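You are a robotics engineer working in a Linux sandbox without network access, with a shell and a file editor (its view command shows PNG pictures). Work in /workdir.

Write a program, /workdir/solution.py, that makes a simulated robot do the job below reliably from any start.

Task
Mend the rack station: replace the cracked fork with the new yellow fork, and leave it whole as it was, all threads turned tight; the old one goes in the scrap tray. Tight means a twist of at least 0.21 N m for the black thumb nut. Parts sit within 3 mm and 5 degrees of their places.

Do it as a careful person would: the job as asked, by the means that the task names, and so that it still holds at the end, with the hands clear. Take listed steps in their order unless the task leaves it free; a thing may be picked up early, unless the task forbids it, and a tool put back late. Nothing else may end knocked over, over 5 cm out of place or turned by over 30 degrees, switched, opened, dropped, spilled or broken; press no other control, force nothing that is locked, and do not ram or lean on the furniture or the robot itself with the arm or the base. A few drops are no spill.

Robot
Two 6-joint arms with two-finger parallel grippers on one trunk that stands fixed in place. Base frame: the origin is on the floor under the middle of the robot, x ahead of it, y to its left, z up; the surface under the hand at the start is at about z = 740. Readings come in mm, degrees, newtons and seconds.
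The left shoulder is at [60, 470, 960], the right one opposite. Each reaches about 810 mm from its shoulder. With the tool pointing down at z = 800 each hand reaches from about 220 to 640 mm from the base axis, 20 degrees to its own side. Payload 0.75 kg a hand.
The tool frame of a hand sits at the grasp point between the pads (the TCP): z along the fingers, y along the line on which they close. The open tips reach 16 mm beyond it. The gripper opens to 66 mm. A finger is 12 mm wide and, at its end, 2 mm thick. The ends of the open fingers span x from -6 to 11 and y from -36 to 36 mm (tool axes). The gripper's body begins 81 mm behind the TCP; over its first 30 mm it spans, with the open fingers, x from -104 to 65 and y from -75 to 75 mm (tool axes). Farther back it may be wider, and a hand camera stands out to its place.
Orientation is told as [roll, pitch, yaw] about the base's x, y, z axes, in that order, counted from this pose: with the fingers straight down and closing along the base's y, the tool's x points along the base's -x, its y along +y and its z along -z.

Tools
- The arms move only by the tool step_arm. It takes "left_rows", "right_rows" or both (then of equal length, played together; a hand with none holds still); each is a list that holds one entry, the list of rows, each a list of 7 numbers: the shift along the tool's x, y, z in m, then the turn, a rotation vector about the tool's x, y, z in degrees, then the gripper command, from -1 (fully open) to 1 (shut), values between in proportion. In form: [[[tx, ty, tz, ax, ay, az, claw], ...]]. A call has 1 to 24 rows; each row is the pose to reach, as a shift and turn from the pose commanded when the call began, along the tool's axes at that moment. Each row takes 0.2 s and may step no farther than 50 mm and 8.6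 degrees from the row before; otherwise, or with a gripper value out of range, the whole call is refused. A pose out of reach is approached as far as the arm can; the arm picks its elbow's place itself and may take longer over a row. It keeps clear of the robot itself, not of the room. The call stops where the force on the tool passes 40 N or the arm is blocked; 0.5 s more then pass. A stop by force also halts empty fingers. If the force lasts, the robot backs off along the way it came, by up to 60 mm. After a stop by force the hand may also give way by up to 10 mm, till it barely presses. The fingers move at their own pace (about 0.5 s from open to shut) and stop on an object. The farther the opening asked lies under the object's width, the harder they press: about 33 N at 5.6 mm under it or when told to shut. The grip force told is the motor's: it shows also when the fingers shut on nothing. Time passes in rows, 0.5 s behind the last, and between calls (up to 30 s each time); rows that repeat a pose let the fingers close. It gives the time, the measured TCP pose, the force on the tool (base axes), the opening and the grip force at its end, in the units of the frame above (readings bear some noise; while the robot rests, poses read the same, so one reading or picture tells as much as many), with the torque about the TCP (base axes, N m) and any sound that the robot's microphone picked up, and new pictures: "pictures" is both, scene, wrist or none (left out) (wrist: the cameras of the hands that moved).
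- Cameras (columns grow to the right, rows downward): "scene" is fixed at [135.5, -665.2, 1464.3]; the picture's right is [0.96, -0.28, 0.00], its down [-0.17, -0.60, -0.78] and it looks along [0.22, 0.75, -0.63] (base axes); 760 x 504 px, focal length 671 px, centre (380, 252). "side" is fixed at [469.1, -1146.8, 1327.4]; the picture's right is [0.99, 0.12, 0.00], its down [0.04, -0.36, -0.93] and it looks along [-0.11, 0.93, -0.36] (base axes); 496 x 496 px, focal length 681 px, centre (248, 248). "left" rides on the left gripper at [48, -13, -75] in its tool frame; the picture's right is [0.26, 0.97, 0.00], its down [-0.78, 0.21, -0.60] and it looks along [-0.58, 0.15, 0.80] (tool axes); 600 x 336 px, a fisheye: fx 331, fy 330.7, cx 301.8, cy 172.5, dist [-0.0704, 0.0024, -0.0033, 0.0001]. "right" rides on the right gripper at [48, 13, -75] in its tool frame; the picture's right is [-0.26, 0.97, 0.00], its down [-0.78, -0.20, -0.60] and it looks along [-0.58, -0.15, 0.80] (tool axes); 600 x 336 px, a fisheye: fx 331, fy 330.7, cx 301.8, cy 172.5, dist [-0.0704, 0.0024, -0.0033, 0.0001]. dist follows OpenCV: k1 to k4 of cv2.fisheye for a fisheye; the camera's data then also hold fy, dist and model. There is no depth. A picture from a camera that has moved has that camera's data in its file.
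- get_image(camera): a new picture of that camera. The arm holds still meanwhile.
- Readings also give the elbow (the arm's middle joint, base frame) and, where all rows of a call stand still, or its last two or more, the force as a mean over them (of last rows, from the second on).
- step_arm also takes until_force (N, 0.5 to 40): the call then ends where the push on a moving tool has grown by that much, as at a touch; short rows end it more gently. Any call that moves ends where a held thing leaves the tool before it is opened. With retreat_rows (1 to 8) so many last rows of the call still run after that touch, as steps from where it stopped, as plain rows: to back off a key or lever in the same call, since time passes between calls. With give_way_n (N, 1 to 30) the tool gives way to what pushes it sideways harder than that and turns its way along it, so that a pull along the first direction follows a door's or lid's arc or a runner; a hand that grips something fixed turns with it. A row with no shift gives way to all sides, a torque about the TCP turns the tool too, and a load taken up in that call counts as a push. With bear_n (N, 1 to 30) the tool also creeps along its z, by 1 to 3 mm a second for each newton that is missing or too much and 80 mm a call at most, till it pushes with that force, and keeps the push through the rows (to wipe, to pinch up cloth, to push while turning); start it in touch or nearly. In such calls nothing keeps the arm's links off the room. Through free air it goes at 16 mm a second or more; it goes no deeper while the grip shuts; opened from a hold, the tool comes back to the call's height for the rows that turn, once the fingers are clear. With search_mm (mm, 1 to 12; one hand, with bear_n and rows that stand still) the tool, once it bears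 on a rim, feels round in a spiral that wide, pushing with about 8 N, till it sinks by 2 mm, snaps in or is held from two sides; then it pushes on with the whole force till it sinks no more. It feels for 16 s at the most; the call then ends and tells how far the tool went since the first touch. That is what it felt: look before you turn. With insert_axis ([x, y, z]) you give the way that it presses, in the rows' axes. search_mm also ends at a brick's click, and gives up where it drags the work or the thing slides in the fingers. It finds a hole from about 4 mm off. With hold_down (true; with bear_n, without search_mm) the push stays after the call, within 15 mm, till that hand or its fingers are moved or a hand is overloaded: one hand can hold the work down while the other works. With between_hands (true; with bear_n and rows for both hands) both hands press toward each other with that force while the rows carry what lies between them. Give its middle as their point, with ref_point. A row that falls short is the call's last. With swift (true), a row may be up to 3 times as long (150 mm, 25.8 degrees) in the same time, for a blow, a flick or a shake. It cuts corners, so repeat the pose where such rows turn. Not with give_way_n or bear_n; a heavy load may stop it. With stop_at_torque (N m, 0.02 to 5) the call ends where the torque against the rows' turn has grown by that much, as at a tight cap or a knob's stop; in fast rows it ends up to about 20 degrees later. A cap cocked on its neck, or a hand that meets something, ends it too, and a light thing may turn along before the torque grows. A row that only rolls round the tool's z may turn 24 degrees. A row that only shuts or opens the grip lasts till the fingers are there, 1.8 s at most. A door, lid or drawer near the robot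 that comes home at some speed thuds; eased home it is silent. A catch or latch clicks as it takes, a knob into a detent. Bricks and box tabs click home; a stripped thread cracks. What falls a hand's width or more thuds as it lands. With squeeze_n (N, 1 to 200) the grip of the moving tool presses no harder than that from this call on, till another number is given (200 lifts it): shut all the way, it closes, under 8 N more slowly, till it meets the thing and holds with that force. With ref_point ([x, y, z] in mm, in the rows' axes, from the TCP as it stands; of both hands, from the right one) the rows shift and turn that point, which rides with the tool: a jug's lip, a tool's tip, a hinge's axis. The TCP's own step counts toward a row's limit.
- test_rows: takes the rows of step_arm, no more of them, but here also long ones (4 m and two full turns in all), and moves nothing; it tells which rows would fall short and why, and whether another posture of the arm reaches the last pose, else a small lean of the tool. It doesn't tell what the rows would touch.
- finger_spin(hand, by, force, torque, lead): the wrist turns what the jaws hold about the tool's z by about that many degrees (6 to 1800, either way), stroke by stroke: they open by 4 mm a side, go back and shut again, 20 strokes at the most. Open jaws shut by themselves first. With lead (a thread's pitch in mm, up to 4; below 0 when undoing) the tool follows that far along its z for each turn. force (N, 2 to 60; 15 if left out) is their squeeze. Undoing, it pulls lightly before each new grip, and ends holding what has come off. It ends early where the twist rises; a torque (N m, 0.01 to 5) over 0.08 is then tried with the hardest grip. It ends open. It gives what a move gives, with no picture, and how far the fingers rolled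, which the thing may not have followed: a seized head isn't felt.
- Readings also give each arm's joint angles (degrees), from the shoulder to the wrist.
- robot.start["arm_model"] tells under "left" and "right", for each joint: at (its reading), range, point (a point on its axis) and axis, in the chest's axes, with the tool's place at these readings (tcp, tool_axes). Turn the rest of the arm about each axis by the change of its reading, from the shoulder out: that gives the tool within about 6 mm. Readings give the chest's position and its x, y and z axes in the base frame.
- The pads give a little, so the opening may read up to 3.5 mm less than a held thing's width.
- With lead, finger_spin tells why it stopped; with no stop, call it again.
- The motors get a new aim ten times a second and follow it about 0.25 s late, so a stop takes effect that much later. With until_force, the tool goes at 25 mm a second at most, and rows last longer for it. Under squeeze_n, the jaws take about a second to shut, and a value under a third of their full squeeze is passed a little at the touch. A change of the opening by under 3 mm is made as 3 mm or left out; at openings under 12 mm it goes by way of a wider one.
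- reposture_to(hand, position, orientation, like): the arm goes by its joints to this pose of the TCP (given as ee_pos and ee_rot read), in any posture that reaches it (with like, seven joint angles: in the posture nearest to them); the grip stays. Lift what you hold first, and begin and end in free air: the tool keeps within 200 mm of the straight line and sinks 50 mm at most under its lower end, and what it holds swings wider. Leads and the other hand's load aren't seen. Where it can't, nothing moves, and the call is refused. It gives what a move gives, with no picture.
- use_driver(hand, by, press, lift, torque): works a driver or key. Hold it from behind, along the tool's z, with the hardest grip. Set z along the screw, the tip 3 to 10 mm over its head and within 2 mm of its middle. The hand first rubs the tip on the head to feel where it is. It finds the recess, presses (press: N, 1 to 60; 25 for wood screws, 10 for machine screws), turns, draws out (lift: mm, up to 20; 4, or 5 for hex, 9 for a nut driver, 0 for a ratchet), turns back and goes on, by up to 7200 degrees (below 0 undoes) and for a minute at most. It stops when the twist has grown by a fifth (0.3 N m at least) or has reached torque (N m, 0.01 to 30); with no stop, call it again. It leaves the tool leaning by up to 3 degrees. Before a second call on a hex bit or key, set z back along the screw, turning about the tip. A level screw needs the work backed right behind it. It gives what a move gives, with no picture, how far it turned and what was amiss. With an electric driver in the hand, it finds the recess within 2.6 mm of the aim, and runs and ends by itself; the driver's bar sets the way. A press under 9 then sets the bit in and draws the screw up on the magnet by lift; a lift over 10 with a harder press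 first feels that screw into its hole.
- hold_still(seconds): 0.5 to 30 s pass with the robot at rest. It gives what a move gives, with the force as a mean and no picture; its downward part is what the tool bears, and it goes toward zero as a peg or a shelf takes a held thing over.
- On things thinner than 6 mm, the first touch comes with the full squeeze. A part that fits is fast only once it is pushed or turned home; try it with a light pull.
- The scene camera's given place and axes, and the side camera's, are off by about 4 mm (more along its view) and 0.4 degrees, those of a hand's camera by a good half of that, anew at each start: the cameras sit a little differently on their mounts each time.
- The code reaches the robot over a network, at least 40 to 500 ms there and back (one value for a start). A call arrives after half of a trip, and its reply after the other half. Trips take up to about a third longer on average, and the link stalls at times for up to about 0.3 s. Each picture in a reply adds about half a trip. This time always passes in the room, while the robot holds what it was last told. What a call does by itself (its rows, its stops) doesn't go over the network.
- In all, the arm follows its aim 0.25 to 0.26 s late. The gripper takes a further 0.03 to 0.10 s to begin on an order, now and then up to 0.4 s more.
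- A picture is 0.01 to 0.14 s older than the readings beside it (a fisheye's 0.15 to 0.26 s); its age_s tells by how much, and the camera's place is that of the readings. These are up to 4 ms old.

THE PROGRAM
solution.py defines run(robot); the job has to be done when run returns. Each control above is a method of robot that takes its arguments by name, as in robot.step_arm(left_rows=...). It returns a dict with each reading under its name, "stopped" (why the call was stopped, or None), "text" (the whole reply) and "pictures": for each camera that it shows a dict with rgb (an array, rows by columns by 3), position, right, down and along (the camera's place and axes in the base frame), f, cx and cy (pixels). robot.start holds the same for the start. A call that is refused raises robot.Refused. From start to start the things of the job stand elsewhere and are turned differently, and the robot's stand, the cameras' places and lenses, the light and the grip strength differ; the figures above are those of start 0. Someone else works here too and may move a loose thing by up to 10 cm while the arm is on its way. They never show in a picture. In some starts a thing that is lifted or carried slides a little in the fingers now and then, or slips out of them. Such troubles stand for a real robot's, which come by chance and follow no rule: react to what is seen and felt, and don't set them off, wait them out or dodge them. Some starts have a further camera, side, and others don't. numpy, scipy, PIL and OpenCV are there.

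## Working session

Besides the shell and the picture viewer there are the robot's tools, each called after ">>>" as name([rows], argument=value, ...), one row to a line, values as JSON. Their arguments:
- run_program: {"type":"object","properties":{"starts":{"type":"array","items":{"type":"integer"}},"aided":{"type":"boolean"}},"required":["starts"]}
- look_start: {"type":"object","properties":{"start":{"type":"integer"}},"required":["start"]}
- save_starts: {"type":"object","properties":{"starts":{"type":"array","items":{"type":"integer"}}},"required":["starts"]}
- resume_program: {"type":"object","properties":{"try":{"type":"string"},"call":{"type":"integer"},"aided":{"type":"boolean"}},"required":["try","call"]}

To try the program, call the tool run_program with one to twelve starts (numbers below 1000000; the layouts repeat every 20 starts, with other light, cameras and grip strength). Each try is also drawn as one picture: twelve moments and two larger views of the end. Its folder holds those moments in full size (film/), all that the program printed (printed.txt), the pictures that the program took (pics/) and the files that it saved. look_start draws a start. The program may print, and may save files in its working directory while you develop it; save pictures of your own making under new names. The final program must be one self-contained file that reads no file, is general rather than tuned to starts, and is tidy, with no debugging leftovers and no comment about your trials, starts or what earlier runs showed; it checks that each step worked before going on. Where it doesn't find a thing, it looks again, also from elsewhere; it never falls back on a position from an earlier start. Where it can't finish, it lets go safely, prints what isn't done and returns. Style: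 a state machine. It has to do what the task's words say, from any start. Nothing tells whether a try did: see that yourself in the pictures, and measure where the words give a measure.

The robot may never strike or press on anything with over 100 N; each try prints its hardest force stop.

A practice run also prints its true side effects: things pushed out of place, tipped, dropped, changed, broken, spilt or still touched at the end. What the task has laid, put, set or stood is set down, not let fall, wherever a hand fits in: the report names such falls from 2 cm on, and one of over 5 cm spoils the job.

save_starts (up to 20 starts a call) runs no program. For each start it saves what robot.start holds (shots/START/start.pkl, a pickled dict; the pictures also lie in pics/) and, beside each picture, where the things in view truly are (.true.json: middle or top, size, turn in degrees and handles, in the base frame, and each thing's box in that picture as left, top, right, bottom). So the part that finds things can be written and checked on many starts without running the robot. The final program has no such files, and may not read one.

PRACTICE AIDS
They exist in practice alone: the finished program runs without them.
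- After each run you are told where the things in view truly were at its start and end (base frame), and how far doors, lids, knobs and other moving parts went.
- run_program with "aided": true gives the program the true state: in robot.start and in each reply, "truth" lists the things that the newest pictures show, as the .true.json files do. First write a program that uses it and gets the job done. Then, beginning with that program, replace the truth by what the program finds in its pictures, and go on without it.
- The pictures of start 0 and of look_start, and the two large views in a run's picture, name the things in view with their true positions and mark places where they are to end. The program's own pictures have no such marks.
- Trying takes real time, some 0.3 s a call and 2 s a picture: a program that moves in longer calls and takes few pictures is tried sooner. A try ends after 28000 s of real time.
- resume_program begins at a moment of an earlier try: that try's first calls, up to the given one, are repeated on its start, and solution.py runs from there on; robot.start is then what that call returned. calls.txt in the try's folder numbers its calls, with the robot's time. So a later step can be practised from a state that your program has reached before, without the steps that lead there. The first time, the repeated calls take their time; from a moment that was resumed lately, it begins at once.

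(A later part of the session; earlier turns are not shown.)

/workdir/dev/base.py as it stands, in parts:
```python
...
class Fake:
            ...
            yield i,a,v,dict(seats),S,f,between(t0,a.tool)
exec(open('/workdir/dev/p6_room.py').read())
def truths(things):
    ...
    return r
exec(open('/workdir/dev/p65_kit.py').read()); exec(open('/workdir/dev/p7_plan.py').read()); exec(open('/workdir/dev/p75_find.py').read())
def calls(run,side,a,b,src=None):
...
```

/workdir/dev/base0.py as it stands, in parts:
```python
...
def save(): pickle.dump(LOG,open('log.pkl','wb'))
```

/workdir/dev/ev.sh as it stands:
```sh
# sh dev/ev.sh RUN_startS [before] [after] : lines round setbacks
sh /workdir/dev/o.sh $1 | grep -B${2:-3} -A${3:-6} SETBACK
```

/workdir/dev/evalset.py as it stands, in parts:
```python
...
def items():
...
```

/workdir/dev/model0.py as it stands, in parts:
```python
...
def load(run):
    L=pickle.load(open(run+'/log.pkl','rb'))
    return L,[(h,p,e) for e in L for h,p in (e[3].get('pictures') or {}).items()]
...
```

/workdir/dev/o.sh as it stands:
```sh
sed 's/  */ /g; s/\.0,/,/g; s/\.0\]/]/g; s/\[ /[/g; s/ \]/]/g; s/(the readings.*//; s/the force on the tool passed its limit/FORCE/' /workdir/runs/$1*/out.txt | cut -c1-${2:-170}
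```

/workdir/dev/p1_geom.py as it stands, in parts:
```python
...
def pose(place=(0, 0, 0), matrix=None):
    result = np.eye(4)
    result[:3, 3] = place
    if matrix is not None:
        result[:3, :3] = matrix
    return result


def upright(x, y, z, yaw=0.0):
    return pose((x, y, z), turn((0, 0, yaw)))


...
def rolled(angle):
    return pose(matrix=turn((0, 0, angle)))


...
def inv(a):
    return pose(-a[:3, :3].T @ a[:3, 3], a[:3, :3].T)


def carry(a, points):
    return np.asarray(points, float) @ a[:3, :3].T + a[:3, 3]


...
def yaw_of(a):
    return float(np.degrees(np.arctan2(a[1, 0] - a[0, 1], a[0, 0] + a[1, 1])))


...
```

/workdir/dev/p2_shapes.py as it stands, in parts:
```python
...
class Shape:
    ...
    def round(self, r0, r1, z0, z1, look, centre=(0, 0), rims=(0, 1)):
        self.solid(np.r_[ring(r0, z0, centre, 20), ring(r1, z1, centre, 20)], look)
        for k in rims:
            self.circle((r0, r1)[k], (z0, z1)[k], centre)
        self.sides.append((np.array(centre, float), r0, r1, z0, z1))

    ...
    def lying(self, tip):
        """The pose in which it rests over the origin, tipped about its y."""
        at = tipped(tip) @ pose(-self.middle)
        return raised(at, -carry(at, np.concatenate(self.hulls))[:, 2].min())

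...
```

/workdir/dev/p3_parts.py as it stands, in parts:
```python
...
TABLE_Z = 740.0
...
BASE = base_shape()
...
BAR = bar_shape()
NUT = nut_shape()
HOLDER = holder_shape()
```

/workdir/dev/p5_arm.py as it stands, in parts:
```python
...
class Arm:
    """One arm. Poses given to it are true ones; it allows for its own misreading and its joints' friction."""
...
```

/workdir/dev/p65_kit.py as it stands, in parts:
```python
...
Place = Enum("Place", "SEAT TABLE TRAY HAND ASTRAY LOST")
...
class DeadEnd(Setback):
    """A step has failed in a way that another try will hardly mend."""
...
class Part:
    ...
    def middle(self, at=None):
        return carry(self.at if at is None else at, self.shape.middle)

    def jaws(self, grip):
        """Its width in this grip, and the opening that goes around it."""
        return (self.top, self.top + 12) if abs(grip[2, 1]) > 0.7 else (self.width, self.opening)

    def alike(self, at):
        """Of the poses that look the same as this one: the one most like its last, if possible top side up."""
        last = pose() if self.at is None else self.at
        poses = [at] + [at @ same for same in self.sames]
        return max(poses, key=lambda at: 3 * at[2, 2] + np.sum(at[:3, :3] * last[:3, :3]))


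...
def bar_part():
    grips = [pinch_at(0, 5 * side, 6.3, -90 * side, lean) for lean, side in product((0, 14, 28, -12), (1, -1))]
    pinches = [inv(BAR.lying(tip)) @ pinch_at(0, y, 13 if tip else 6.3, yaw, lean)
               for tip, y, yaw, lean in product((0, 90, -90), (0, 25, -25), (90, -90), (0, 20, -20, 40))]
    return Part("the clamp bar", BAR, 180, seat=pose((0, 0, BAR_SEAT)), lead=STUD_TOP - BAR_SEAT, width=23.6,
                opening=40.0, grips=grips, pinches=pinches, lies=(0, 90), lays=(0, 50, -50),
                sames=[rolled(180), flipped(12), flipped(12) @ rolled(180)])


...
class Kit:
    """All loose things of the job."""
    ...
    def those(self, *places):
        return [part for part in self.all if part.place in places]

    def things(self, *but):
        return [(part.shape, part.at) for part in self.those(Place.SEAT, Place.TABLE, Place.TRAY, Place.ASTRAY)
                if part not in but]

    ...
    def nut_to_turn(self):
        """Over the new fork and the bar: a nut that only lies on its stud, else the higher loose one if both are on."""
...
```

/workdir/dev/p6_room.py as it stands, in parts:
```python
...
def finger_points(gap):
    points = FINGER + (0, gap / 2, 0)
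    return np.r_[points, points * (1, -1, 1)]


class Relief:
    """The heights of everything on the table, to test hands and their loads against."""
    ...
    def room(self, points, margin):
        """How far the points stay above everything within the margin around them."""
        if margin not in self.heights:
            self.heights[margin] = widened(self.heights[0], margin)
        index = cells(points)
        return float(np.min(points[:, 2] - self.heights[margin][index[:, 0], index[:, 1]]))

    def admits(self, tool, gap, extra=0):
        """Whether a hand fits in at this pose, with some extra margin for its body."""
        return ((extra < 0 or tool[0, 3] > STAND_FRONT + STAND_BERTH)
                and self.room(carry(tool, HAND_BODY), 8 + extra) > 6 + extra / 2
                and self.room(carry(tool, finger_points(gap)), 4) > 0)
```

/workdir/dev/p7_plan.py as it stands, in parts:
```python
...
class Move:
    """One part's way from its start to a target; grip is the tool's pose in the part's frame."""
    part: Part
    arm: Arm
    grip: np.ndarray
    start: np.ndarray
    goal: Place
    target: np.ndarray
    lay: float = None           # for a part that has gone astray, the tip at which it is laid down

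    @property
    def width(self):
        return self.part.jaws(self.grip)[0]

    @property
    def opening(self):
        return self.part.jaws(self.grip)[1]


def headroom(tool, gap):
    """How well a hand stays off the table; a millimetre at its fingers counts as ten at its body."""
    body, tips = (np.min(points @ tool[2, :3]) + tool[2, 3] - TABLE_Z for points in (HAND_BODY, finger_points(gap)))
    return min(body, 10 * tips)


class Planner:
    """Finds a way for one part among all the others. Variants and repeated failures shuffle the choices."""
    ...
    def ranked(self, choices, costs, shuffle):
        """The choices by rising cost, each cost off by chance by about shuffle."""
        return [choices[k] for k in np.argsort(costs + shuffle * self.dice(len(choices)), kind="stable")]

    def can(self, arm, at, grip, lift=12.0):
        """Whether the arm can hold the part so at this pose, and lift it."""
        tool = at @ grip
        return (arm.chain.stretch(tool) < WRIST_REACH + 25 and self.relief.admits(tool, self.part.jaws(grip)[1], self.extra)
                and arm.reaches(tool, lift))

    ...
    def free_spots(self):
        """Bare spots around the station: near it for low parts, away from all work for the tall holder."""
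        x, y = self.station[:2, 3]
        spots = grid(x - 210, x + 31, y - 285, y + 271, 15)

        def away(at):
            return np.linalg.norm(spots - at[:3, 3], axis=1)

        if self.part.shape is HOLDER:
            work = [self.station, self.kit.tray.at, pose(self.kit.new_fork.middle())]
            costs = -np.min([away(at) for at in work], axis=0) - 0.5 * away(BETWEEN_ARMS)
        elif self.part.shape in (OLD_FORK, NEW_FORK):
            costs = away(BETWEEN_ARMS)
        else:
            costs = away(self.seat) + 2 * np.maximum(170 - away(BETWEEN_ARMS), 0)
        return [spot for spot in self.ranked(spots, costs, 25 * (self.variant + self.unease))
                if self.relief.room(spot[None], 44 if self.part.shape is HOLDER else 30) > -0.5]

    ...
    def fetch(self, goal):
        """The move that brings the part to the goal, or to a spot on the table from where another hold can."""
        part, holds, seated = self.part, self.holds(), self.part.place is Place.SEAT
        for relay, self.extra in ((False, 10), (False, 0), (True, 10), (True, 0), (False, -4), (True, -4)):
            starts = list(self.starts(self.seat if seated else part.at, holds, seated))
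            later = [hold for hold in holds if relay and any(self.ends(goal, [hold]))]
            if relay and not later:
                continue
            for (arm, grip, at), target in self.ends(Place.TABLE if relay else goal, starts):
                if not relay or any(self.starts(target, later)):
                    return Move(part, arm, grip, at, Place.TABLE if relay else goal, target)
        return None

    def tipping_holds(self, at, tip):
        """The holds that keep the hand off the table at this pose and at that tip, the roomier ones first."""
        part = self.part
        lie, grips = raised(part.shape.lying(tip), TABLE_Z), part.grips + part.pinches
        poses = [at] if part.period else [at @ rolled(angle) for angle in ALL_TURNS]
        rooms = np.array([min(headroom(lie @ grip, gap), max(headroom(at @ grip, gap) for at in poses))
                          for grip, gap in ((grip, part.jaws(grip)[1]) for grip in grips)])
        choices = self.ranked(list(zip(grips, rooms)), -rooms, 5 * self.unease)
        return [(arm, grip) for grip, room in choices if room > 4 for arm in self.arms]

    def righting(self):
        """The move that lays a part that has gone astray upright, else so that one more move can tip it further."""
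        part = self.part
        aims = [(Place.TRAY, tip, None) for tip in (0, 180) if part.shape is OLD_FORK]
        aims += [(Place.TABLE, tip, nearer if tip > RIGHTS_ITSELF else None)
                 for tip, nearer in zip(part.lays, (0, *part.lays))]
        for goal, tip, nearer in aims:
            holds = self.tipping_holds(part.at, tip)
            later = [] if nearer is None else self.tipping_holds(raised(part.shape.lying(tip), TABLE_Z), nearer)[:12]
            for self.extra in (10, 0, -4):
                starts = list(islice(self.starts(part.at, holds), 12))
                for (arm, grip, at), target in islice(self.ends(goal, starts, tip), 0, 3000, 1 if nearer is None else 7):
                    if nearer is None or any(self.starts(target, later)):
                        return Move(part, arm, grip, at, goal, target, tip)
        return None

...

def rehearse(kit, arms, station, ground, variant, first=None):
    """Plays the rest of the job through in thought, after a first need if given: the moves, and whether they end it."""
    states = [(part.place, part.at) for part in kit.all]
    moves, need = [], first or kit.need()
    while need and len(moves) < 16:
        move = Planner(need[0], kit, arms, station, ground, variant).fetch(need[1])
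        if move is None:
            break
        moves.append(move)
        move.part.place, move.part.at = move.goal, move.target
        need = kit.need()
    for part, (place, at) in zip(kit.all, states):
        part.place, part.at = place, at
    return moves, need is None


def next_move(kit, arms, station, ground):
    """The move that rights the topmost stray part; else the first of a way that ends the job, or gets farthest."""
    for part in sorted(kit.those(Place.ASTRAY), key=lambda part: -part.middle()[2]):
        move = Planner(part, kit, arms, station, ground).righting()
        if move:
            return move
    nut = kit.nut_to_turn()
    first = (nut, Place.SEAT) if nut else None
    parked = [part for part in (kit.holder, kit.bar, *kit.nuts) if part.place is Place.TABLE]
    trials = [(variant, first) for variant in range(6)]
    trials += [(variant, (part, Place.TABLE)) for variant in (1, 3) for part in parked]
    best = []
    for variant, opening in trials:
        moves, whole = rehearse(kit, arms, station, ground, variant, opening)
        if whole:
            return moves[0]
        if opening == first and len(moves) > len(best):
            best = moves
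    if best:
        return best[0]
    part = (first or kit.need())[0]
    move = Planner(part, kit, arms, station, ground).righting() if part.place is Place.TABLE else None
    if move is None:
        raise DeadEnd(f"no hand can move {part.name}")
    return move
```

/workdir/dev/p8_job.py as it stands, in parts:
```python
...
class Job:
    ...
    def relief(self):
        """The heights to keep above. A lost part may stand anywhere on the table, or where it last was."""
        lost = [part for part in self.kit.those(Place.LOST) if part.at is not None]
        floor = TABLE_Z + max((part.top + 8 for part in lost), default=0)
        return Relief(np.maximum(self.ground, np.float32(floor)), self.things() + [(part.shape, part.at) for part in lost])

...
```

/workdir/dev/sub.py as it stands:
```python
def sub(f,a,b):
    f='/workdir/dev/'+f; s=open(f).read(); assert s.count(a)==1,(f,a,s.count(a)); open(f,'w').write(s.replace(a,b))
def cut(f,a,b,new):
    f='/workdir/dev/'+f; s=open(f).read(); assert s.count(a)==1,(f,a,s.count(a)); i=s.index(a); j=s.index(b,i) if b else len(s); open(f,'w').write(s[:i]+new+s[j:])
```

>>> run_program(starts=[9,13,15,17,21,34], aided=true)

```text
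start 9: the program ran to its end; ended at 1389 s after 640 calls; force stops 0; side effects: none; picture: runs/040_start9/film.png
truly, at the start (base frame, mm): yellow fork middle [360.0, 143.0, 747.0], turned -91.0 degrees; clamp bar middle [405.0, -10.0, 830.0], turned -90.0 degrees; empty tool holder middle [345.0, -10.0, 831.0], turned -90.0 degrees; black thumb nut middle [405.0, 38.0, 845.0], turned -90.0 degrees; black thumb nut middle [405.0, -58.0, 845.0], turned -90.0 degrees; cracked fork middle [375.0, -10.0, 817.0], turned -90.0 degrees; fork scrap top [390.0, -210.0, 744.0], turned -90.0 degrees; scrap tray middle [390.0, -210.0, 752.0], turned -90.0 degrees; rack station leaflet middle [587.0, -10.0, 873.0], turned -90.0 degrees; long sanding strip middle [410.0, -380.0, 763.0], turned 0.0 degrees; flange disc middle [305.0, -380.0, 744.0], turned -90.0 degrees; long sanding strip middle [410.0, -418.0, 763.0], turned 0.0 degrees; long sanding strip middle [410.0, -456.0, 763.0], turned 0.0 degrees; flange disc middle [305.0, -470.0, 744.0], turned -90.0 degrees; long strip rack middle [410.0, -475.0, 747.0], turned -90.0 degrees; long sanding strip middle [410.0, -494.0, 763.0], turned 0.0 degrees
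truly, at the end (base frame, mm): yellow fork middle [375.0, -10.0, 817.0], turned -90.0 degrees; clamp bar middle [405.0, -11.0, 830.0], turned -90.0 degrees; empty tool holder middle [345.0, -10.0, 831.0], turned -88.0 degrees; black thumb nut middle [405.0, 38.0, 845.0], turned -59.0 degrees; black thumb nut middle [405.0, -58.0, 846.0], turned 32.0 degrees; cracked fork middle [387.0, -209.0, 751.0], turned -94.0 degrees; fork scrap top [390.0, -210.0, 744.0], turned -90.0 degrees; flange disc middle [305.0, -380.0, 744.0], turned -90.0 degrees; long sanding strip middle [410.0, -380.0, 763.0], turned 0.0 degrees; flange disc middle [305.0, -470.0, 744.0], turned -90.0 degrees; long sanding strip middle [410.0, -418.0, 763.0], turned 0.0 degrees; scrap tray middle [390.0, -210.0, 752.0], turned -90.0 degrees; long sanding strip middle [410.0, -456.0, 763.0], turned 0.0 degrees; long sanding strip middle [410.0, -494.0, 763.0], turned 0.0 degrees; slotted hub middle [295.0, -560.0, 758.0], turned -90.0 degrees; long strip rack middle [410.0, -475.0, 747.0], turned -90.0 degrees
set_down: the cracked fork has left the hand

start 13: the program ran to its end; ended at 1175 s after 590 calls; force stops 0; side effects: none; picture: runs/040_start13/film.png
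truly, at the start (base frame, mm): yellow fork middle [332.0, 199.0, 747.0], turned -132.0 degrees; clamp bar middle [405.0, -10.0, 830.0], turned -90.0 degrees; empty tool holder middle [345.0, -10.0, 831.0], turned -90.0 degrees; black thumb nut middle [405.0, 38.0, 845.0], turned -90.0 degrees; black thumb nut middle [405.0, -58.0, 845.0], turned -90.0 degrees; cracked fork middle [375.0, -10.0, 817.0], turned -90.0 degrees; fork scrap top [390.0, -210.0, 744.0], turned -90.0 degrees; rack station leaflet middle [587.0, -10.0, 873.0], turned -90.0 degrees; scrap tray middle [390.0, -210.0, 752.0], turned -90.0 degrees; long sanding strip middle [410.0, -380.0, 763.0], turned 0.0 degrees; flange disc middle [305.0, -380.0, 744.0], turned -90.0 degrees; long sanding strip middle [410.0, -418.0, 763.0], turned 0.0 degrees
truly, at the end (base frame, mm): yellow fork middle [375.0, -10.0, 817.0], turned -90.0 degrees; clamp bar middle [406.0, -10.0, 830.0], turned -90.0 degrees; empty tool holder middle [345.0, -9.0, 831.0], turned -90.0 degrees; black thumb nut middle [405.0, 38.0, 845.0], turned -34.0 degrees; black thumb nut middle [405.0, -58.0, 845.0], turned -46.0 degrees; cracked fork middle [387.0, -211.0, 751.0], turned -90.0 degrees; fork scrap top [390.0, -212.0, 744.0], turned -90.0 degrees; flange disc middle [305.0, -380.0, 744.0], turned -90.0 degrees; flange disc middle [305.0, -470.0, 744.0], turned -90.0 degrees; long sanding strip middle [410.0, -380.0, 763.0], turned 0.0 degrees; long sanding strip middle [410.0, -418.0, 763.0], turned 0.0 degrees; scrap tray middle [390.0, -212.0, 752.0], turned -90.0 degrees; long sanding strip middle [410.0, -456.0, 763.0], turned 0.0 degrees; slotted hub middle [295.0, -560.0, 758.0], turned -90.0 degrees; long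 sanding strip middle [410.0, -494.0, 763.0], turned 0.0 degrees; long strip rack middle [410.0, -475.0, 747.0], turned -90.0 degrees

start 15: the program ran to its end; ended at 1161 s after 631 calls; force stops 0; side effects: none; picture: runs/040_start15/film.png
truly, at the start (base frame, mm): yellow fork middle [446.0, 273.0, 747.0], turned -57.0 degrees; clamp bar middle [455.0, 90.0, 830.0], turned -90.0 degrees; empty tool holder middle [395.0, 90.0, 831.0], turned -90.0 degrees; black thumb nut middle [455.0, 138.0, 845.0], turned -90.0 degrees; black thumb nut middle [455.0, 42.0, 845.0], turned -90.0 degrees; cracked fork middle [425.0, 90.0, 817.0], turned -90.0 degrees; fork scrap top [440.0, -110.0, 744.0], turned -90.0 degrees; scrap tray middle [440.0, -110.0, 752.0], turned -90.0 degrees; flange disc middle [355.0, -280.0, 744.0], turned -90.0 degrees; rack station leaflet middle [637.0, 90.0, 873.0], turned -90.0 degrees; long sanding strip middle [460.0, -280.0, 763.0], turned 0.0 degrees; long sanding strip middle [460.0, -318.0, 763.0], turned 0.0 degrees; flange disc middle [355.0, -370.0, 744.0], turned -90.0 degrees
truly, at the end (base frame, mm): yellow fork middle [425.0, 90.0, 817.0], turned -90.0 degrees; clamp bar middle [455.0, 89.0, 830.0], turned -90.0 degrees; empty tool holder middle [396.0, 89.0, 831.0], turned -90.0 degrees; black thumb nut middle [455.0, 138.0, 845.0], turned -51.0 degrees; black thumb nut middle [455.0, 42.0, 846.0], turned 26.0 degrees; cracked fork middle [438.0, -106.0, 751.0], turned -90.0 degrees; fork scrap top [440.0, -110.0, 744.0], turned -90.0 degrees; flange disc middle [355.0, -370.0, 744.0], turned -90.0 degrees; flange disc middle [355.0, -280.0, 744.0], turned -90.0 degrees; slotted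 hub middle [345.0, -460.0, 758.0], turned -90.0 degrees; long sanding strip middle [460.0, -318.0, 763.0], turned 0.0 degrees; long sanding strip middle [460.0, -356.0, 763.0], turned 0.0 degrees; long sanding strip middle [460.0, -280.0, 763.0], turned 0.0 degrees; long sanding strip middle [460.0, -394.0, 763.0], turned 0.0 degrees; long strip rack middle [460.0, -375.0, 747.0], turned -90.0 degrees; long sanding strip middle [460.0, -432.0, 763.0], turned 0.0 degrees

start 17: the program ran to its end; ended at 1119 s after 592 calls; force stops 0; side effects: none; picture: runs/040_start17/film.png
truly, at the start (base frame, mm): yellow fork middle [312.0, 188.0, 747.0], turned -143.0 degrees; clamp bar middle [405.0, 40.0, 830.0], turned -90.0 degrees; empty tool holder middle [345.0, 40.0, 831.0], turned -90.0 degrees; black thumb nut middle [405.0, 88.0, 845.0], turned -90.0 degrees; black thumb nut middle [405.0, -8.0, 845.0], turned -90.0 degrees; cracked fork middle [375.0, 40.0, 817.0], turned -90.0 degrees; fork scrap top [390.0, -160.0, 744.0], turned -90.0 degrees; scrap tray middle [390.0, -160.0, 752.0], turned -90.0 degrees; long sanding strip middle [410.0, -330.0, 763.0], turned 0.0 degrees; flange disc middle [305.0, -330.0, 744.0], turned -90.0 degrees; rack station leaflet middle [587.0, 40.0, 873.0], turned -90.0 degrees; long sanding strip middle [410.0, -368.0, 763.0], turned 0.0 degrees; long sanding strip middle [410.0, -406.0, 763.0], turned 0.0 degrees; flange disc middle [305.0, -420.0, 744.0], turned -90.0 degrees; long strip rack middle [410.0, -425.0, 747.0], turned -90.0 degrees; long sanding strip middle [410.0, -444.0, 763.0], turned 0.0 degrees
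truly, at the end (base frame, mm): yellow fork middle [375.0, 39.0, 817.0], turned -90.0 degrees; clamp bar middle [405.0, 41.0, 830.0], turned -90.0 degrees; empty tool holder middle [346.0, 39.0, 831.0], turned -89.0 degrees; black thumb nut middle [405.0, 88.0, 845.0], turned -29.0 degrees; black thumb nut middle [405.0, -8.0, 846.0], turned -82.0 degrees; cracked fork middle [387.0, -158.0, 751.0], turned -90.0 degrees; fork scrap top [390.0, -160.0, 744.0], turned -90.0 degrees; flange disc middle [305.0, -330.0, 744.0], turned -90.0 degrees; flange disc middle [305.0, -420.0, 744.0], turned -90.0 degrees; long sanding strip middle [410.0, -330.0, 763.0], turned 0.0 degrees; long sanding strip middle [410.0, -368.0, 763.0], turned 0.0 degrees; long sanding strip middle [410.0, -406.0, 763.0], turned 0.0 degrees; slotted hub middle [295.0, -510.0, 758.0], turned -90.0 degrees; long sanding strip middle [410.0, -444.0, 763.0], turned 0.0 degrees; long strip rack middle [410.0, -425.0, 747.0], turned -90.0 degrees; long sanding strip middle [410.0, -482.0, 763.0], turned 0.0 degrees

start 21: the program ran to its end; ended at 1824 s after 757 calls; force stops 0; side effects: none; picture: runs/040_start21/film.png
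truly, at the start (base frame, mm): yellow fork middle [364.0, 124.0, 747.0], turned 131.0 degrees; clamp bar middle [455.0, -10.0, 830.0], turned -90.0 degrees; empty tool holder middle [395.0, -10.0, 831.0], turned -90.0 degrees; black thumb nut middle [455.0, 38.0, 845.0], turned -90.0 degrees; black thumb nut middle [455.0, -58.0, 845.0], turned -90.0 degrees; cracked fork middle [425.0, -10.0, 817.0], turned -90.0 degrees; fork scrap top [440.0, -210.0, 744.0], turned -90.0 degrees; scrap tray middle [440.0, -210.0, 752.0], turned -90.0 degrees; long sanding strip middle [460.0, -380.0, 763.0], turned 0.0 degrees; flange disc middle [355.0, -380.0, 744.0], turned -90.0 degrees; long sanding strip middle [460.0, -418.0, 763.0], turned 0.0 degrees; rack station leaflet middle [637.0, -10.0, 873.0], turned -90.0 degrees; long sanding strip middle [460.0, -456.0, 763.0], turned 0.0 degrees; flange disc middle [355.0, -470.0, 744.0], turned -90.0 degrees; long strip rack middle [460.0, -475.0, 747.0], turned -90.0 degrees; long sanding strip middle [460.0, -494.0, 763.0], turned 0.0 degrees
truly, at the end (base frame, mm): yellow fork middle [425.0, -11.0, 817.0], turned -90.0 degrees; clamp bar middle [455.0, -11.0, 830.0], turned -90.0 degrees; empty tool holder middle [396.0, -11.0, 831.0], turned -90.0 degrees; black thumb nut middle [455.0, 38.0, 845.0], turned -86.0 degrees; black thumb nut middle [455.0, -58.0, 846.0], turned 23.0 degrees; cracked fork middle [439.0, -209.0, 751.0], turned -90.0 degrees; fork scrap top [440.0, -210.0, 744.0], turned -90.0 degrees; flange disc middle [355.0, -380.0, 744.0], turned -90.0 degrees; flange disc middle [355.0, -470.0, 744.0], turned -90.0 degrees; long sanding strip middle [460.0, -380.0, 763.0], turned 0.0 degrees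; long sanding strip middle [460.0, -418.0, 763.0], turned 0.0 degrees; slotted hub middle [345.0, -560.0, 758.0], turned -90.0 degrees; long sanding strip middle [460.0, -456.0, 763.0], turned 0.0 degrees; scrap tray middle [440.0, -210.0, 752.0], turned -90.0 degrees; long sanding strip middle [460.0, -494.0, 763.0], turned 0.0 degrees; long strip rack middle [460.0, -475.0, 747.0], turned -90.0 degrees
grasp: the clamp bar has left the hand
grasp: the clamp bar has left the hand

start 34: the program ran to its end; ended at 781 s after 356 calls; force stops 0; side effects: none; picture: runs/040_start34/film.png
truly, at the start (base frame, mm): yellow fork middle [430.0, 118.0, 747.0], turned 133.0 degrees; clamp bar middle [505.0, -110.0, 830.0], turned -90.0 degrees; empty tool holder middle [445.0, -110.0, 831.0], turned -90.0 degrees; black thumb nut middle [505.0, -62.0, 845.0], turned -90.0 degrees; black thumb nut middle [505.0, -158.0, 845.0], turned -90.0 degrees; cracked fork middle [475.0, -110.0, 817.0], turned -90.0 degrees; fork scrap top [490.0, -310.0, 744.0], turned -90.0 degrees; scrap tray middle [490.0, -310.0, 752.0], turned -90.0 degrees; flange disc middle [405.0, -480.0, 744.0], turned -90.0 degrees; long sanding strip middle [510.0, -480.0, 763.0], turned 0.0 degrees; rack station leaflet middle [687.0, -110.0, 873.0], turned -90.0 degrees; long sanding strip middle [510.0, -518.0, 763.0], turned 0.0 degrees
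truly, at the end (base frame, mm): yellow fork middle [475.0, -110.0, 817.0], turned -90.0 degrees; clamp bar middle [374.0, -357.0, 746.0], turned -93.0 degrees; empty tool holder middle [325.0, -394.0, 802.0], turned -91.0 degrees; black thumb nut middle [356.0, -168.0, 749.0], turned 31.0 degrees; black thumb nut middle [416.0, -198.0, 749.0], turned -33.0 degrees; cracked fork middle [487.0, -309.0, 751.0], turned -90.0 degrees; fork scrap top [490.0, -310.0, 744.0], turned -90.0 degrees; flange disc middle [405.0, -480.0, 744.0], turned -90.0 degrees; scrap tray middle [490.0, -310.0, 752.0], turned -90.0 degrees; flange disc middle [405.0, -570.0, 744.0], turned -90.0 degrees; long sanding strip middle [510.0, -480.0, 763.0], turned 0.0 degrees; long sanding strip middle [510.0, -518.0, 763.0], turned 0.0 degrees; long sanding strip middle [510.0, -556.0, 763.0], turned 0.0 degrees
approach: the clamp bar is not where it was
choose: no hand can move the clamp bar
choose: no hand can move the clamp bar
choose: no hand can move the clamp bar
not done: the clamp bar is not on its seat
not done: the left nut is not on its seat
not done: the right nut is not on its seat
not done: the tool holder is not on its seat
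not done: the right nut is not tight
not done: the left nut is not tight
```

```bash
cd /workdir && sh dev/ev.sh 040_start34 8 14; echo; sh dev/ev.sh 040_start9 2 9; echo; sh dev/ev.sh 040_start21 2 10 | head -40; grep -h "shows" runs/040_start*/out.txt | cut -c1-110 | head -70
```

```text
252 == the yellow fork left grip [4] ~32 660 TABLE -> TABLE [-181.1 75.] t=524
256 new 0.97 106 [-0.6 3. -0.4] [-0.3 0.1 -3.1 -0.8 -0.4 -0.]
270 see l 0.88 108 [0.3 -2.5 -1.5 0.2 0.5 -0.4]
278 == the yellow fork right grip [0] ~20 517 TABLE -> SEAT [0. 0.] t=579
292 LOWER_ON
311 placed [0.8 -0.1 0. -0. -0. -0.4] true-belief [-1 0 0] yaw 0 tilt 0/0
311 == the clamp bar right grip [1] ~0 582 TABLE -> SEAT [0. 0.] t=653
322 bar 0.03 203 None 
322 SETBACK Setback('the clamp bar is not where it was')
322 RECOVER
324 SEARCH
330 hint 1 (array([-132, -248, 5]), 0) 7s
355 ident 3 0.80 [-131 -248 5] tip 0 true-belief [1 1 0] yaw 0 tilt 0/0 17s
355 FOUND the clamp bar TABLE
355 truth []
355 cpu 27.59
355 SETBACK DeadEnd('no hand can move the clamp bar')
355 RECOVER
355 SETBACK DeadEnd('no hand can move the clamp bar')
355 RECOVER
355 SETBACK DeadEnd('no hand can move the clamp bar')
355 RECOVER
355 RETIRE
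356 END t=781 setbacks 28 ['the clamp bar', 'the left nut', 'the right nut', 'the tool holder']

225 == the cracked fork right grip [0] ~20 525 SEAT -> TRAY [10.6 -200.] t=478
242 ! stopped in row 6 (right hand): the held thing left the tool; the commanded pose is now the 
242 SETBACK Setback('the cracked fork has left the hand')
242 RECOVER
244 SEARCH
251 hint 1 (array([-96, 7, 8]), 0) 5s
259 see l 0.80 186 [-2.8 0.6 0.9 0.3 -0.2 -0.]
267 ident 3 0.87 [-96 8 6] tip 0 true-belief [0 0 1] yaw 0 tilt 0/0 30s
267 FOUND the cracked fork TABLE
267 truth []
267 cpu 38.70
267 == the cracked fork right grip [0] ~20 525 TABLE -> TRAY [10.5 -202.2] t=576

208 == the clamp bar left grip [2] ~14 581 SEAT -> TABLE [-59.4 225.2] t=510
235 ! stopped in row 11 (left hand): the held thing left the tool; the commanded pose is now the 
235 SETBACK Setback('the clamp bar has left the hand')
235 RECOVER
237 SEARCH
245 shows the cracked fork ['0.51/272', '0.55/265'] 
245 hint 1 (array([0, 0, 91]), 1) 5s
258 ident 3 0.73 [0 0 89] tip 0 true-belief [0 0 0] yaw -0 tilt 0/0 25s
258 FOUND the clamp bar SEAT
258 truth []
258 cpu 33.76
258 == the clamp bar left grip [2] ~14 581 SEAT -> TABLE [-59.4 225.2] t=635
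272 ! stopped in row 10 (left hand): the held thing left the tool; the commanded pose is now the 
272 SETBACK Setback('the clamp bar has left the hand')
272 RECOVER
274 SEARCH
283 shows the cracked fork ['0.52/272', '0.57/267'] 
283 hint 1 (array([0, 0, 90]), 1) 5s
295 ident 3 0.72 [0 0 89] tip 0 true-belief [0 0 0] yaw -0 tilt 0/0 18s
295 FOUND the clamp bar SEAT
295 truth []
295 cpu 26.95
295 == the clamp bar left grip [4] ~28 544 SEAT -> TABLE [-149.5 180.4] t=760
335 == the cracked fork right grip [0] ~20 557 SEAT -> TRAY [11.9 -201.] t=865
589   shows the cracked fork ['0.00/0', '0.83/278', '0.83/310'] 
589   shows the yellow fork ['0.86/133', '0.89/133', '0.90/9'] 
589   shows the clamp bar ['0.72/168', '0.77/167', '0.72/85'] 
589   shows the right nut ['0.86/86', '0.80/87', '0.75/94'] 
589   shows the left nut ['0.91/86', '0.78/86', '0.00/0'] 
589   shows the tool holder ['0.80/276', '0.81/277', '0.00/0'] 
589   shows the scrap tray ['0.00/0', '0.76/153', '0.89/160'] 
630   shows the cracked fork ['0.79/278', '0.87/80', '0.86/310'] 
630   shows the yellow fork ['0.88/132', '0.77/171', '0.88/21'] 
630   shows the clamp bar ['0.75/172', '0.58/174', '0.76/106'] 
630   shows the right nut ['0.76/86', '0.86/68', '0.78/94'] 
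630   shows the left nut ['0.81/86', '0.76/86', '0.83/21'] 
630   shows the tool holder ['0.81/276', '0.85/259', '0.00/0'] 
630   shows the scrap tray ['0.79/156', '0.77/94', '0.90/169'] 
591   shows the cracked fork ['0.00/0', '0.81/278', '0.84/304'] 
591   shows the yellow fork ['0.83/126', '0.89/133', '0.00/0'] 
591   shows the clamp bar ['0.74/180', '0.80/179', '0.00/0'] 
591   shows the right nut ['0.86/87', '0.83/86', '0.00/0'] 
591   shows the left nut ['0.88/86', '0.79/85', '0.00/0'] 
591   shows the tool holder ['0.81/236', '0.84/275', '0.00/0'] 
591   shows the scrap tray ['0.00/0', '0.80/155', '0.86/148'] 
245   shows the cracked fork ['0.51/272', '0.55/265'] 
283   shows the cracked fork ['0.52/272', '0.57/267'] 
756   shows the cracked fork ['0.00/0', '0.83/278', '0.86/293'] 
756   shows the yellow fork ['0.84/118', '0.87/135', '0.00/0'] 
756   shows the clamp bar ['0.76/170', '0.75/169', '0.81/22'] 
756   shows the right nut ['0.90/87', '0.81/87', '0.86/35'] 
756   shows the left nut ['0.93/86', '0.83/86', '0.00/0'] 
756   shows the tool holder ['0.81/272', '0.82/280', '0.00/0'] 
756   shows the scrap tray ['0.00/0', '0.79/157', '0.88/148'] 
638   shows the cracked fork ['0.00/0', '0.84/277', '0.85/310'] 
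638   shows the yellow fork ['0.88/134', '0.89/131', '0.86/17'] 
638   shows the clamp bar ['0.77/172', '0.80/168', '0.75/107'] 
638   shows the right nut ['0.89/86', '0.82/87', '0.78/94'] 
638   shows the left nut ['0.92/86', '0.82/86', '0.89/22'] 
638   shows the tool holder ['0.82/277', '0.82/259', '0.00/0'] 
638   shows the scrap tray ['0.00/0', '0.79/153', '0.91/171'] 
```

View /workdir/runs/040_start34/film.png

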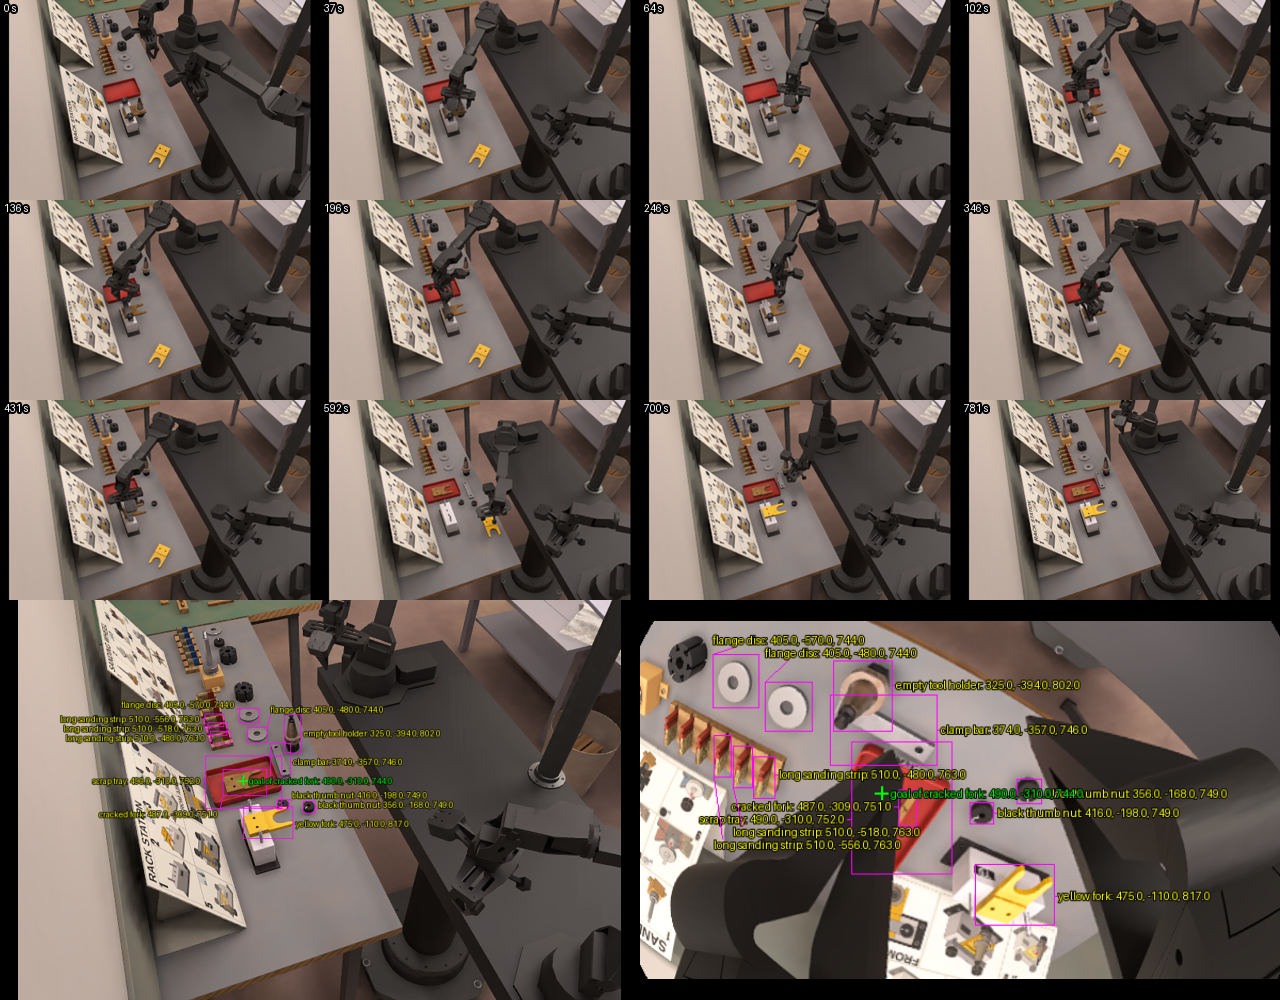

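```bash
cd /workdir && python - <<'EOF'
from PIL import Image
ims=[Image.open(f'runs/040_start{n}/ground.png').crop((100,100,620,380)) for n in (34,9,15,17)]
W,H=ims[0].size; m=Image.new('L',(2*W+6,2*H+6),255)
for i,im in enumerate(ims): m.paste(im,((i%2)*(W+6),(i//2)*(H+6)))
m.save('v/m.png')
EOF
grep -h "true-belief\|hint" runs/040_start34/out.txt | head; sh dev/o.sh 040_start34 | grep "=="
```

```text
311   placed [ 0.8 -0.1  0.  -0.  -0.  -0.4] true-belief [-1  0  0] yaw 0 tilt 0/0
330   hint 1 (array([-132, -248,    5]), 0) 7s
355   ident 3 0.80 [-131 -248    5] tip 0 true-belief [1 1 0] yaw 0 tilt 0/0 17s
9 == the tool holder right grip [0] ~0 542 SEAT -> TABLE [-179.9 -285.] t=16
41 == the right nut right grip [] ~0 557 SEAT -> TABLE [-90. -90.] t=89
110 == the left nut right grip [] ~5 599 SEAT -> TABLE [-150. -60.] t=240
185 == the clamp bar right grip [1] ~0 582 SEAT -> TABLE [-150. -165.] t=405
222 == the cracked fork right grip [0] ~20 517 SEAT -> TRAY [11. -195.8] t=470
252 == the yellow fork left grip [4] ~32 660 TABLE -> TABLE [-181.1 75.] t=524
278 == the yellow fork right grip [0] ~20 517 TABLE -> SEAT [0. 0.] t=579
311 == the clamp bar right grip [1] ~0 582 TABLE -> SEAT [0. 0.] t=653
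```

View /workdir/v/m.png

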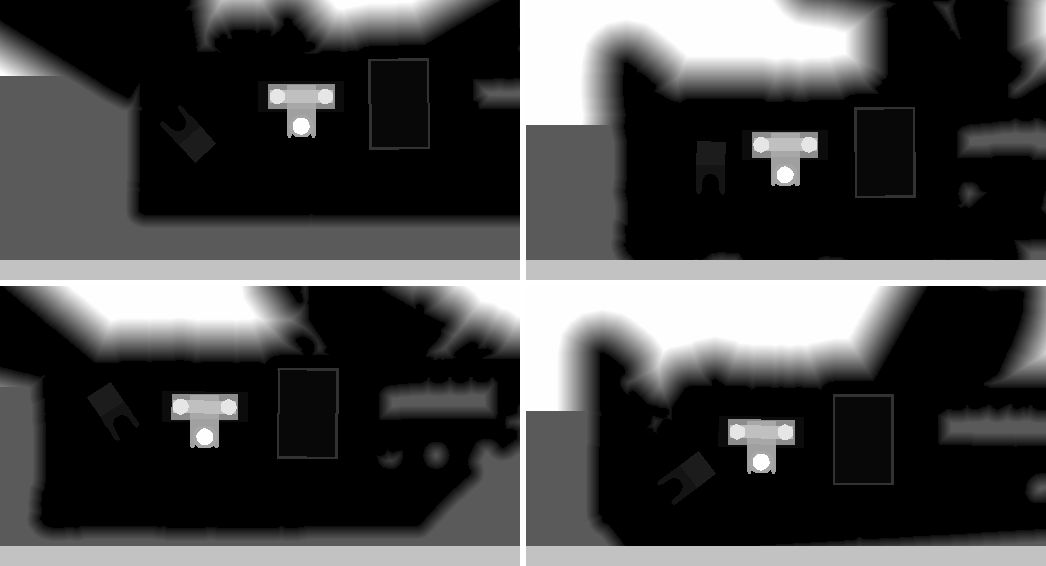

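```bash
cd /workdir && python - <<'EOF'
exec(open('/workdir/dev/sub.py').read())
F='p7_plan.py'
sub(F,'''    grip: np.ndarray
    start: np.ndarray''','''    grip: np.ndarray
    opening: float
    start: np.ndarray''')
cut(F,'''    @property
    def width(self):''','def headroom','''    @property
    def width(self):
        return self.part.width_in(self.grip)


''')
sub(F,'''    def can(self, arm, at, grip, lift=12.0):''','''    def opening(self, grip):
        """How wide the fingers go around the part: barely so where there is little room."""
        part = self.part
        return part.width_in(grip) + (part.opening - part.width if self.extra >= 0 or part.place is Place.SEAT else 8)

    def can(self, arm, at, grip, lift=12.0):''')
sub(F,'self.relief.admits(tool, self.part.jaws(grip)[1], self.extra)','self.relief.admits(tool, self.opening(grip), self.extra)')
sub(F,'Move(part, arm, grip, at, Place.TABLE if relay else goal, target)','Move(part, arm, grip, self.opening(grip), at, Place.TABLE if relay else goal, target)')
sub(F,'Move(part, arm, grip, at, goal, target, tip)','Move(part, arm, grip, self.opening(grip), at, goal, target, tip)')
sub(F,'((grip, part.jaws(grip)[1]) for grip in grips)','((grip, part.width_in(grip) + 10) for grip in grips)')
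sub(F,'''        return [spot for spot in self.ranked(spots, costs, 25''','''        needed = (self.kit.need() or [self.part])[0]
        if needed is not self.part and needed.place is not Place.SEAT:
            costs += 4 * np.maximum(170 - away(pose(needed.middle())), 0)
        return [spot for spot in self.ranked(spots, costs, 25''')
cut(F,'def rehearse(',None,'''def rehearse(kit, arms, station, ground, variant, first=None):
    """Plays the rest of the job through in thought, after a first need if given: the moves, and whether they end it."""
    states = [(part.place, part.at) for part in kit.all]
    moves, need = [], first or kit.need()
    while need and len(moves) < 16:
        part, goal = need
        planner = Planner(part, kit, arms, station, ground, variant)
        move = None if part.place is Place.ASTRAY else planner.fetch(goal)
        if move is None and part.place is not Place.SEAT and part.at is states[kit.all.index(part)][1]:
            move = planner.righting()
        if move is None:
            break
        moves.append(move)
        part.place = move.goal
        part.at = upright(*move.target[:2, 3], TABLE_Z, yaw_of(move.target)) if move.lay else move.target
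        need = kit.need()
    for part, (place, at) in zip(kit.all, states):
        part.place, part.at = place, at
    return moves, need is None


def next_move(kit, arms, station, ground):
    """The move that rights the topmost stray part; else the first of a way that ends the job, or gets farthest."""
    for part in sorted(kit.those(Place.ASTRAY), key=lambda part: -part.middle()[2]):
        move = Planner(part, kit, arms, station, ground).righting()
        if move:
            return move
    nut = kit.nut_to_turn()
    first = (nut, Place.SEAT) if nut else None
    parked = [part for part in kit.those(Place.TABLE)[::-1] if part is not kit.tray]
    trials = [(variant, first) for variant in range(6)]
    trials += [(variant, (part, Place.TABLE)) for variant in (0, 1, 3) for part in parked]
    best = []
    for variant, opening in trials:
        moves, whole = rehearse(kit, arms, station, ground, variant, opening)
        if whole:
            return moves[0]
        if opening == first and len(moves) > len(best):
            best = moves
    if not best:
        raise DeadEnd(f"no hand can move {(first or kit.need())[0].name}")
    return best[0]


''')
cut('p65_kit.py','    def jaws(self, grip):','    def alike','''    def width_in(self, grip):
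        return self.top if abs(grip[2, 1]) > 0.7 else self.width

''')
sub('p65_kit.py','(0, 25, -25), (90, -90)','(0, 20, -20, 38, -38), (90, -90)')
sub('p6_room.py','self.room(carry(tool, finger_points(gap)), 4) > 0)','self.room(carry(tool, finger_points(gap)), 4 if extra >= 0 else 2) > 0)')
EOF
cat > dev/mc.py <<'EOF'
import sys; exec(open('/workdir/dev/base.py').read())
import glob,time,io,os
from multiprocessing import Pool
def worlds():
    f='/workdir/dev/worlds.pkl'
    if not os.path.exists(f):
        W={}
        for d in sorted(glob.glob('/workdir/runs/0[34]*_start*')):
            n=int(d.split('start')[-1])%20
            try: o=pickle.load(open(d+'/snaps.pkl','rb'))
            except Exception: continue
            c=[k for k,v in o['snaps'].items() if v[0]=='CHOOSE']
            if not c or int(d.split('/')[-1][:3])<33: continue
            class U(pickle.Unpickler):
                def persistent_load(s,k): return k
            x=U(io.BytesIO(o['snaps'][min(c)][1])).load()
            W[n]=dict(S=x['job']['station'],g=x['job']['ground'],F=x['the yellow fork']['at'],T=x['the scrap tray']['at'],start=o['start'],mount=None)
        pickle.dump(W,open(f,'wb'))
    return pickle.load(open(f,'rb'))
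W=worlds()
def setup(n):
    w=W[n]; arms=[Arm(Fake(w['start']),s) for s in ('left','right')]; S=w['S']; k=Kit()
    for p in k.all:
        if p.seat is not None: p.place,p.at=Place.SEAT,S@p.seat
    k.new_fork.place,k.new_fork.at=Place.TABLE,w['F']; k.tray.place,k.tray.at=Place.TABLE,w['T']
    return arms,S,w['g'],k
def tag(m,S): return '%s%s%s'%(m.part.name.split()[1][:2],m.arm.side[0].upper(),('' if m.goal is Place.SEAT else '(%d,%d)'%tuple(carry(inv(S),m.part.middle(m.target))[:2]))+('' if m.lay is None else '/%d'%m.lay))
def play(k,arms,S,g,until=None,out=None):
    for i in range(24):
        for nut in k.nuts: nut.tight=True
        if not k.need(): return True
        m=next_move(k,arms,S,g)
        if until and until(m): return m
        if out is not None: out.append(tag(m,S))
        p=m.part; p.place,p.at=m.goal,m.target
        if m.lay is not None:
            if m.goal is Place.TABLE and m.lay>55: p.place=Place.ASTRAY; p.at=pose(p.middle()*(1,1,0)+(0,0,740))@rolled(np.degrees(np.arctan2(-p.at[0,1],p.at[1,1])))@p.shape.lying(round(m.lay/90)*90)
            elif m.lay: p.at=pose(p.middle()*(1,1,0)+(0,0,m.goal is Place.TRAY and 744 or 740))@rolled(np.degrees(np.arctan2(-p.at[0,1],p.at[1,1])))@p.shape.lying(0)
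    raise DeadEnd('loop')
def one(seed):
    rng=np.random.default_rng(seed); n=sorted(W)[seed%len(W)]; arms,S,g,k=setup(n); t0=time.time()
    if MODE=='move':
        p=[k.new_fork,k.bar,*k.nuts,k.holder][seed//len(W)%5]; play(k,arms,S,g,lambda m:m.part is p); tip=0
    else:
        p=[k.new_fork,k.bar,k.nuts[0],k.holder,k.old_fork,k.nuts[1]][seed//len(W)%6]; st=Place.SEAT if rng.random()<.5 and p is not k.new_fork or p is k.old_fork else Place.TABLE
        m=play(k,arms,S,g,lambda m:m.part is p and p.place is st); tip=rng.choice({NUT:(0,180,180),BAR:(0,90),HOLDER:(0,90)}.get(p.shape,(0,180)))
    R=Relief(g,[(BASE,S)]+k.things(p))
    for _ in range(300):
        a=rng.uniform(0,6.283); d=np.array([np.cos(a),np.sin(a),0])
        if MODE=='move': at=pose(d*rng.uniform(50,100))@p.at
        else:
            u=rng.uniform(); c=(u*p.middle(m.start)+(1-u)*p.middle(m.target))+d*rng.uniform(0,30)
            at=pose((*c[:2],740))@rolled(yaw_of(m.start)+rng.normal(0,15) if not tip or p.period==180 and p.shape is BAR else rng.uniform(0,360))@p.shape.lying(tip)
        if R.room(carry(at,p.cloud),8 if MODE=='move' else 2)>-.5: break
    else: return 'skip'
    p.at=at; p.place=Place.ASTRAY if tip else Place.TABLE; out=[]; t0=time.time(); head='%d L%d %s tip%d at %s yaw %.0f'%(seed,n,p.name[4:],tip,carry(inv(S),p.middle())[:2].astype(int),np.degrees(np.arctan2(-at[0,1],at[1,1])))
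    try: play(k,arms,S,g,out=out); r='ok'
    except DeadEnd as e: r='DEAD '+str(e)
    return '%s | %s | %s %.0fs'%(r,head,' '.join(out[:5]),time.time()-t0)
if __name__=='__main__':
    cv2.setNumThreads(1); MODE=sys.argv[1]; seeds=range(int(sys.argv[2]),int(sys.argv[3])) if len(sys.argv)==4 and int(sys.argv[3])>0 else [int(a) for a in sys.argv[2:] if int(a)>=0]
    for r in Pool(2).imap(one,seeds): print(r,flush=True)
EOF
export OMP_NUM_THREADS=1 OPENBLAS_NUM_THREADS=1; python -c "
import sys; sys.argv=['x']; __name__='m'; exec(open('dev/mc.py').read()); print(sorted(W))"; timeout 560 python dev/mc.py move 0 100 > /tmp/mc1.txt 2>&1; grep -c . /tmp/mc1.txt; grep -v "^ok" /tmp/mc1.txt | head -30
```

```text
[0, 1, 2, 3, 4, 5, 6, 7, 8, 9, 10, 11]
100
```

```bash
cd /workdir && ls -la dev/worlds.pkl; ls -d runs/0[34]*_start* | tr '\n' ' ' | sed 's/runs\///g'; head -5 /tmp/mc1.txt; sort -t' ' -k1 /tmp/mc1.txt | awk '{print $NF}' | sort -n | tail -5
```

```text
-rw-r--r-- 1 agent agent 52372733 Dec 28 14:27 dev/worlds.pkl
030_start1 031_start1 032_start0 032_start2 032_start3 032_start5 033_start0 033_start2 033_start3 033_start4 033_start6 033_start7 034_start10 034_start11 034_start3 034_start4 034_start8 034_start9 035_start12 035_start13 035_start15 035_start16 035_start17 035_start18 035_start19 035_start21 035_start22 035_start23 035_start25 035_start34 036_start13 037_start40 037_start41 038_start42 038_start43 039_start44 039_start45 039_start46 039_start47 039_start48 039_start49 039_start50 039_start51 040_start13 040_start15 040_start17 040_start21 040_start34 040_start9 ok | 0 L0 yellow fork tip0 at [-162   60] yaw 135 | yeR clL leL riR toL 1s
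ok | 1 L1 yellow fork tip0 at [-127  208] yaw -139 | yeL clL leL riR toR 1s
ok | 2 L2 yellow fork tip0 at [-166  -34] yaw -73 | yeL clL leL riR toL 1s
ok | 3 L3 yellow fork tip0 at [-154  149] yaw -2 | yeL clL leR riR toR 1s
ok | 4 L4 yellow fork tip0 at [-85 253] yaw -170 | yeL clR leL riR toR 1s
14s
16s
16s
21s
24s
```

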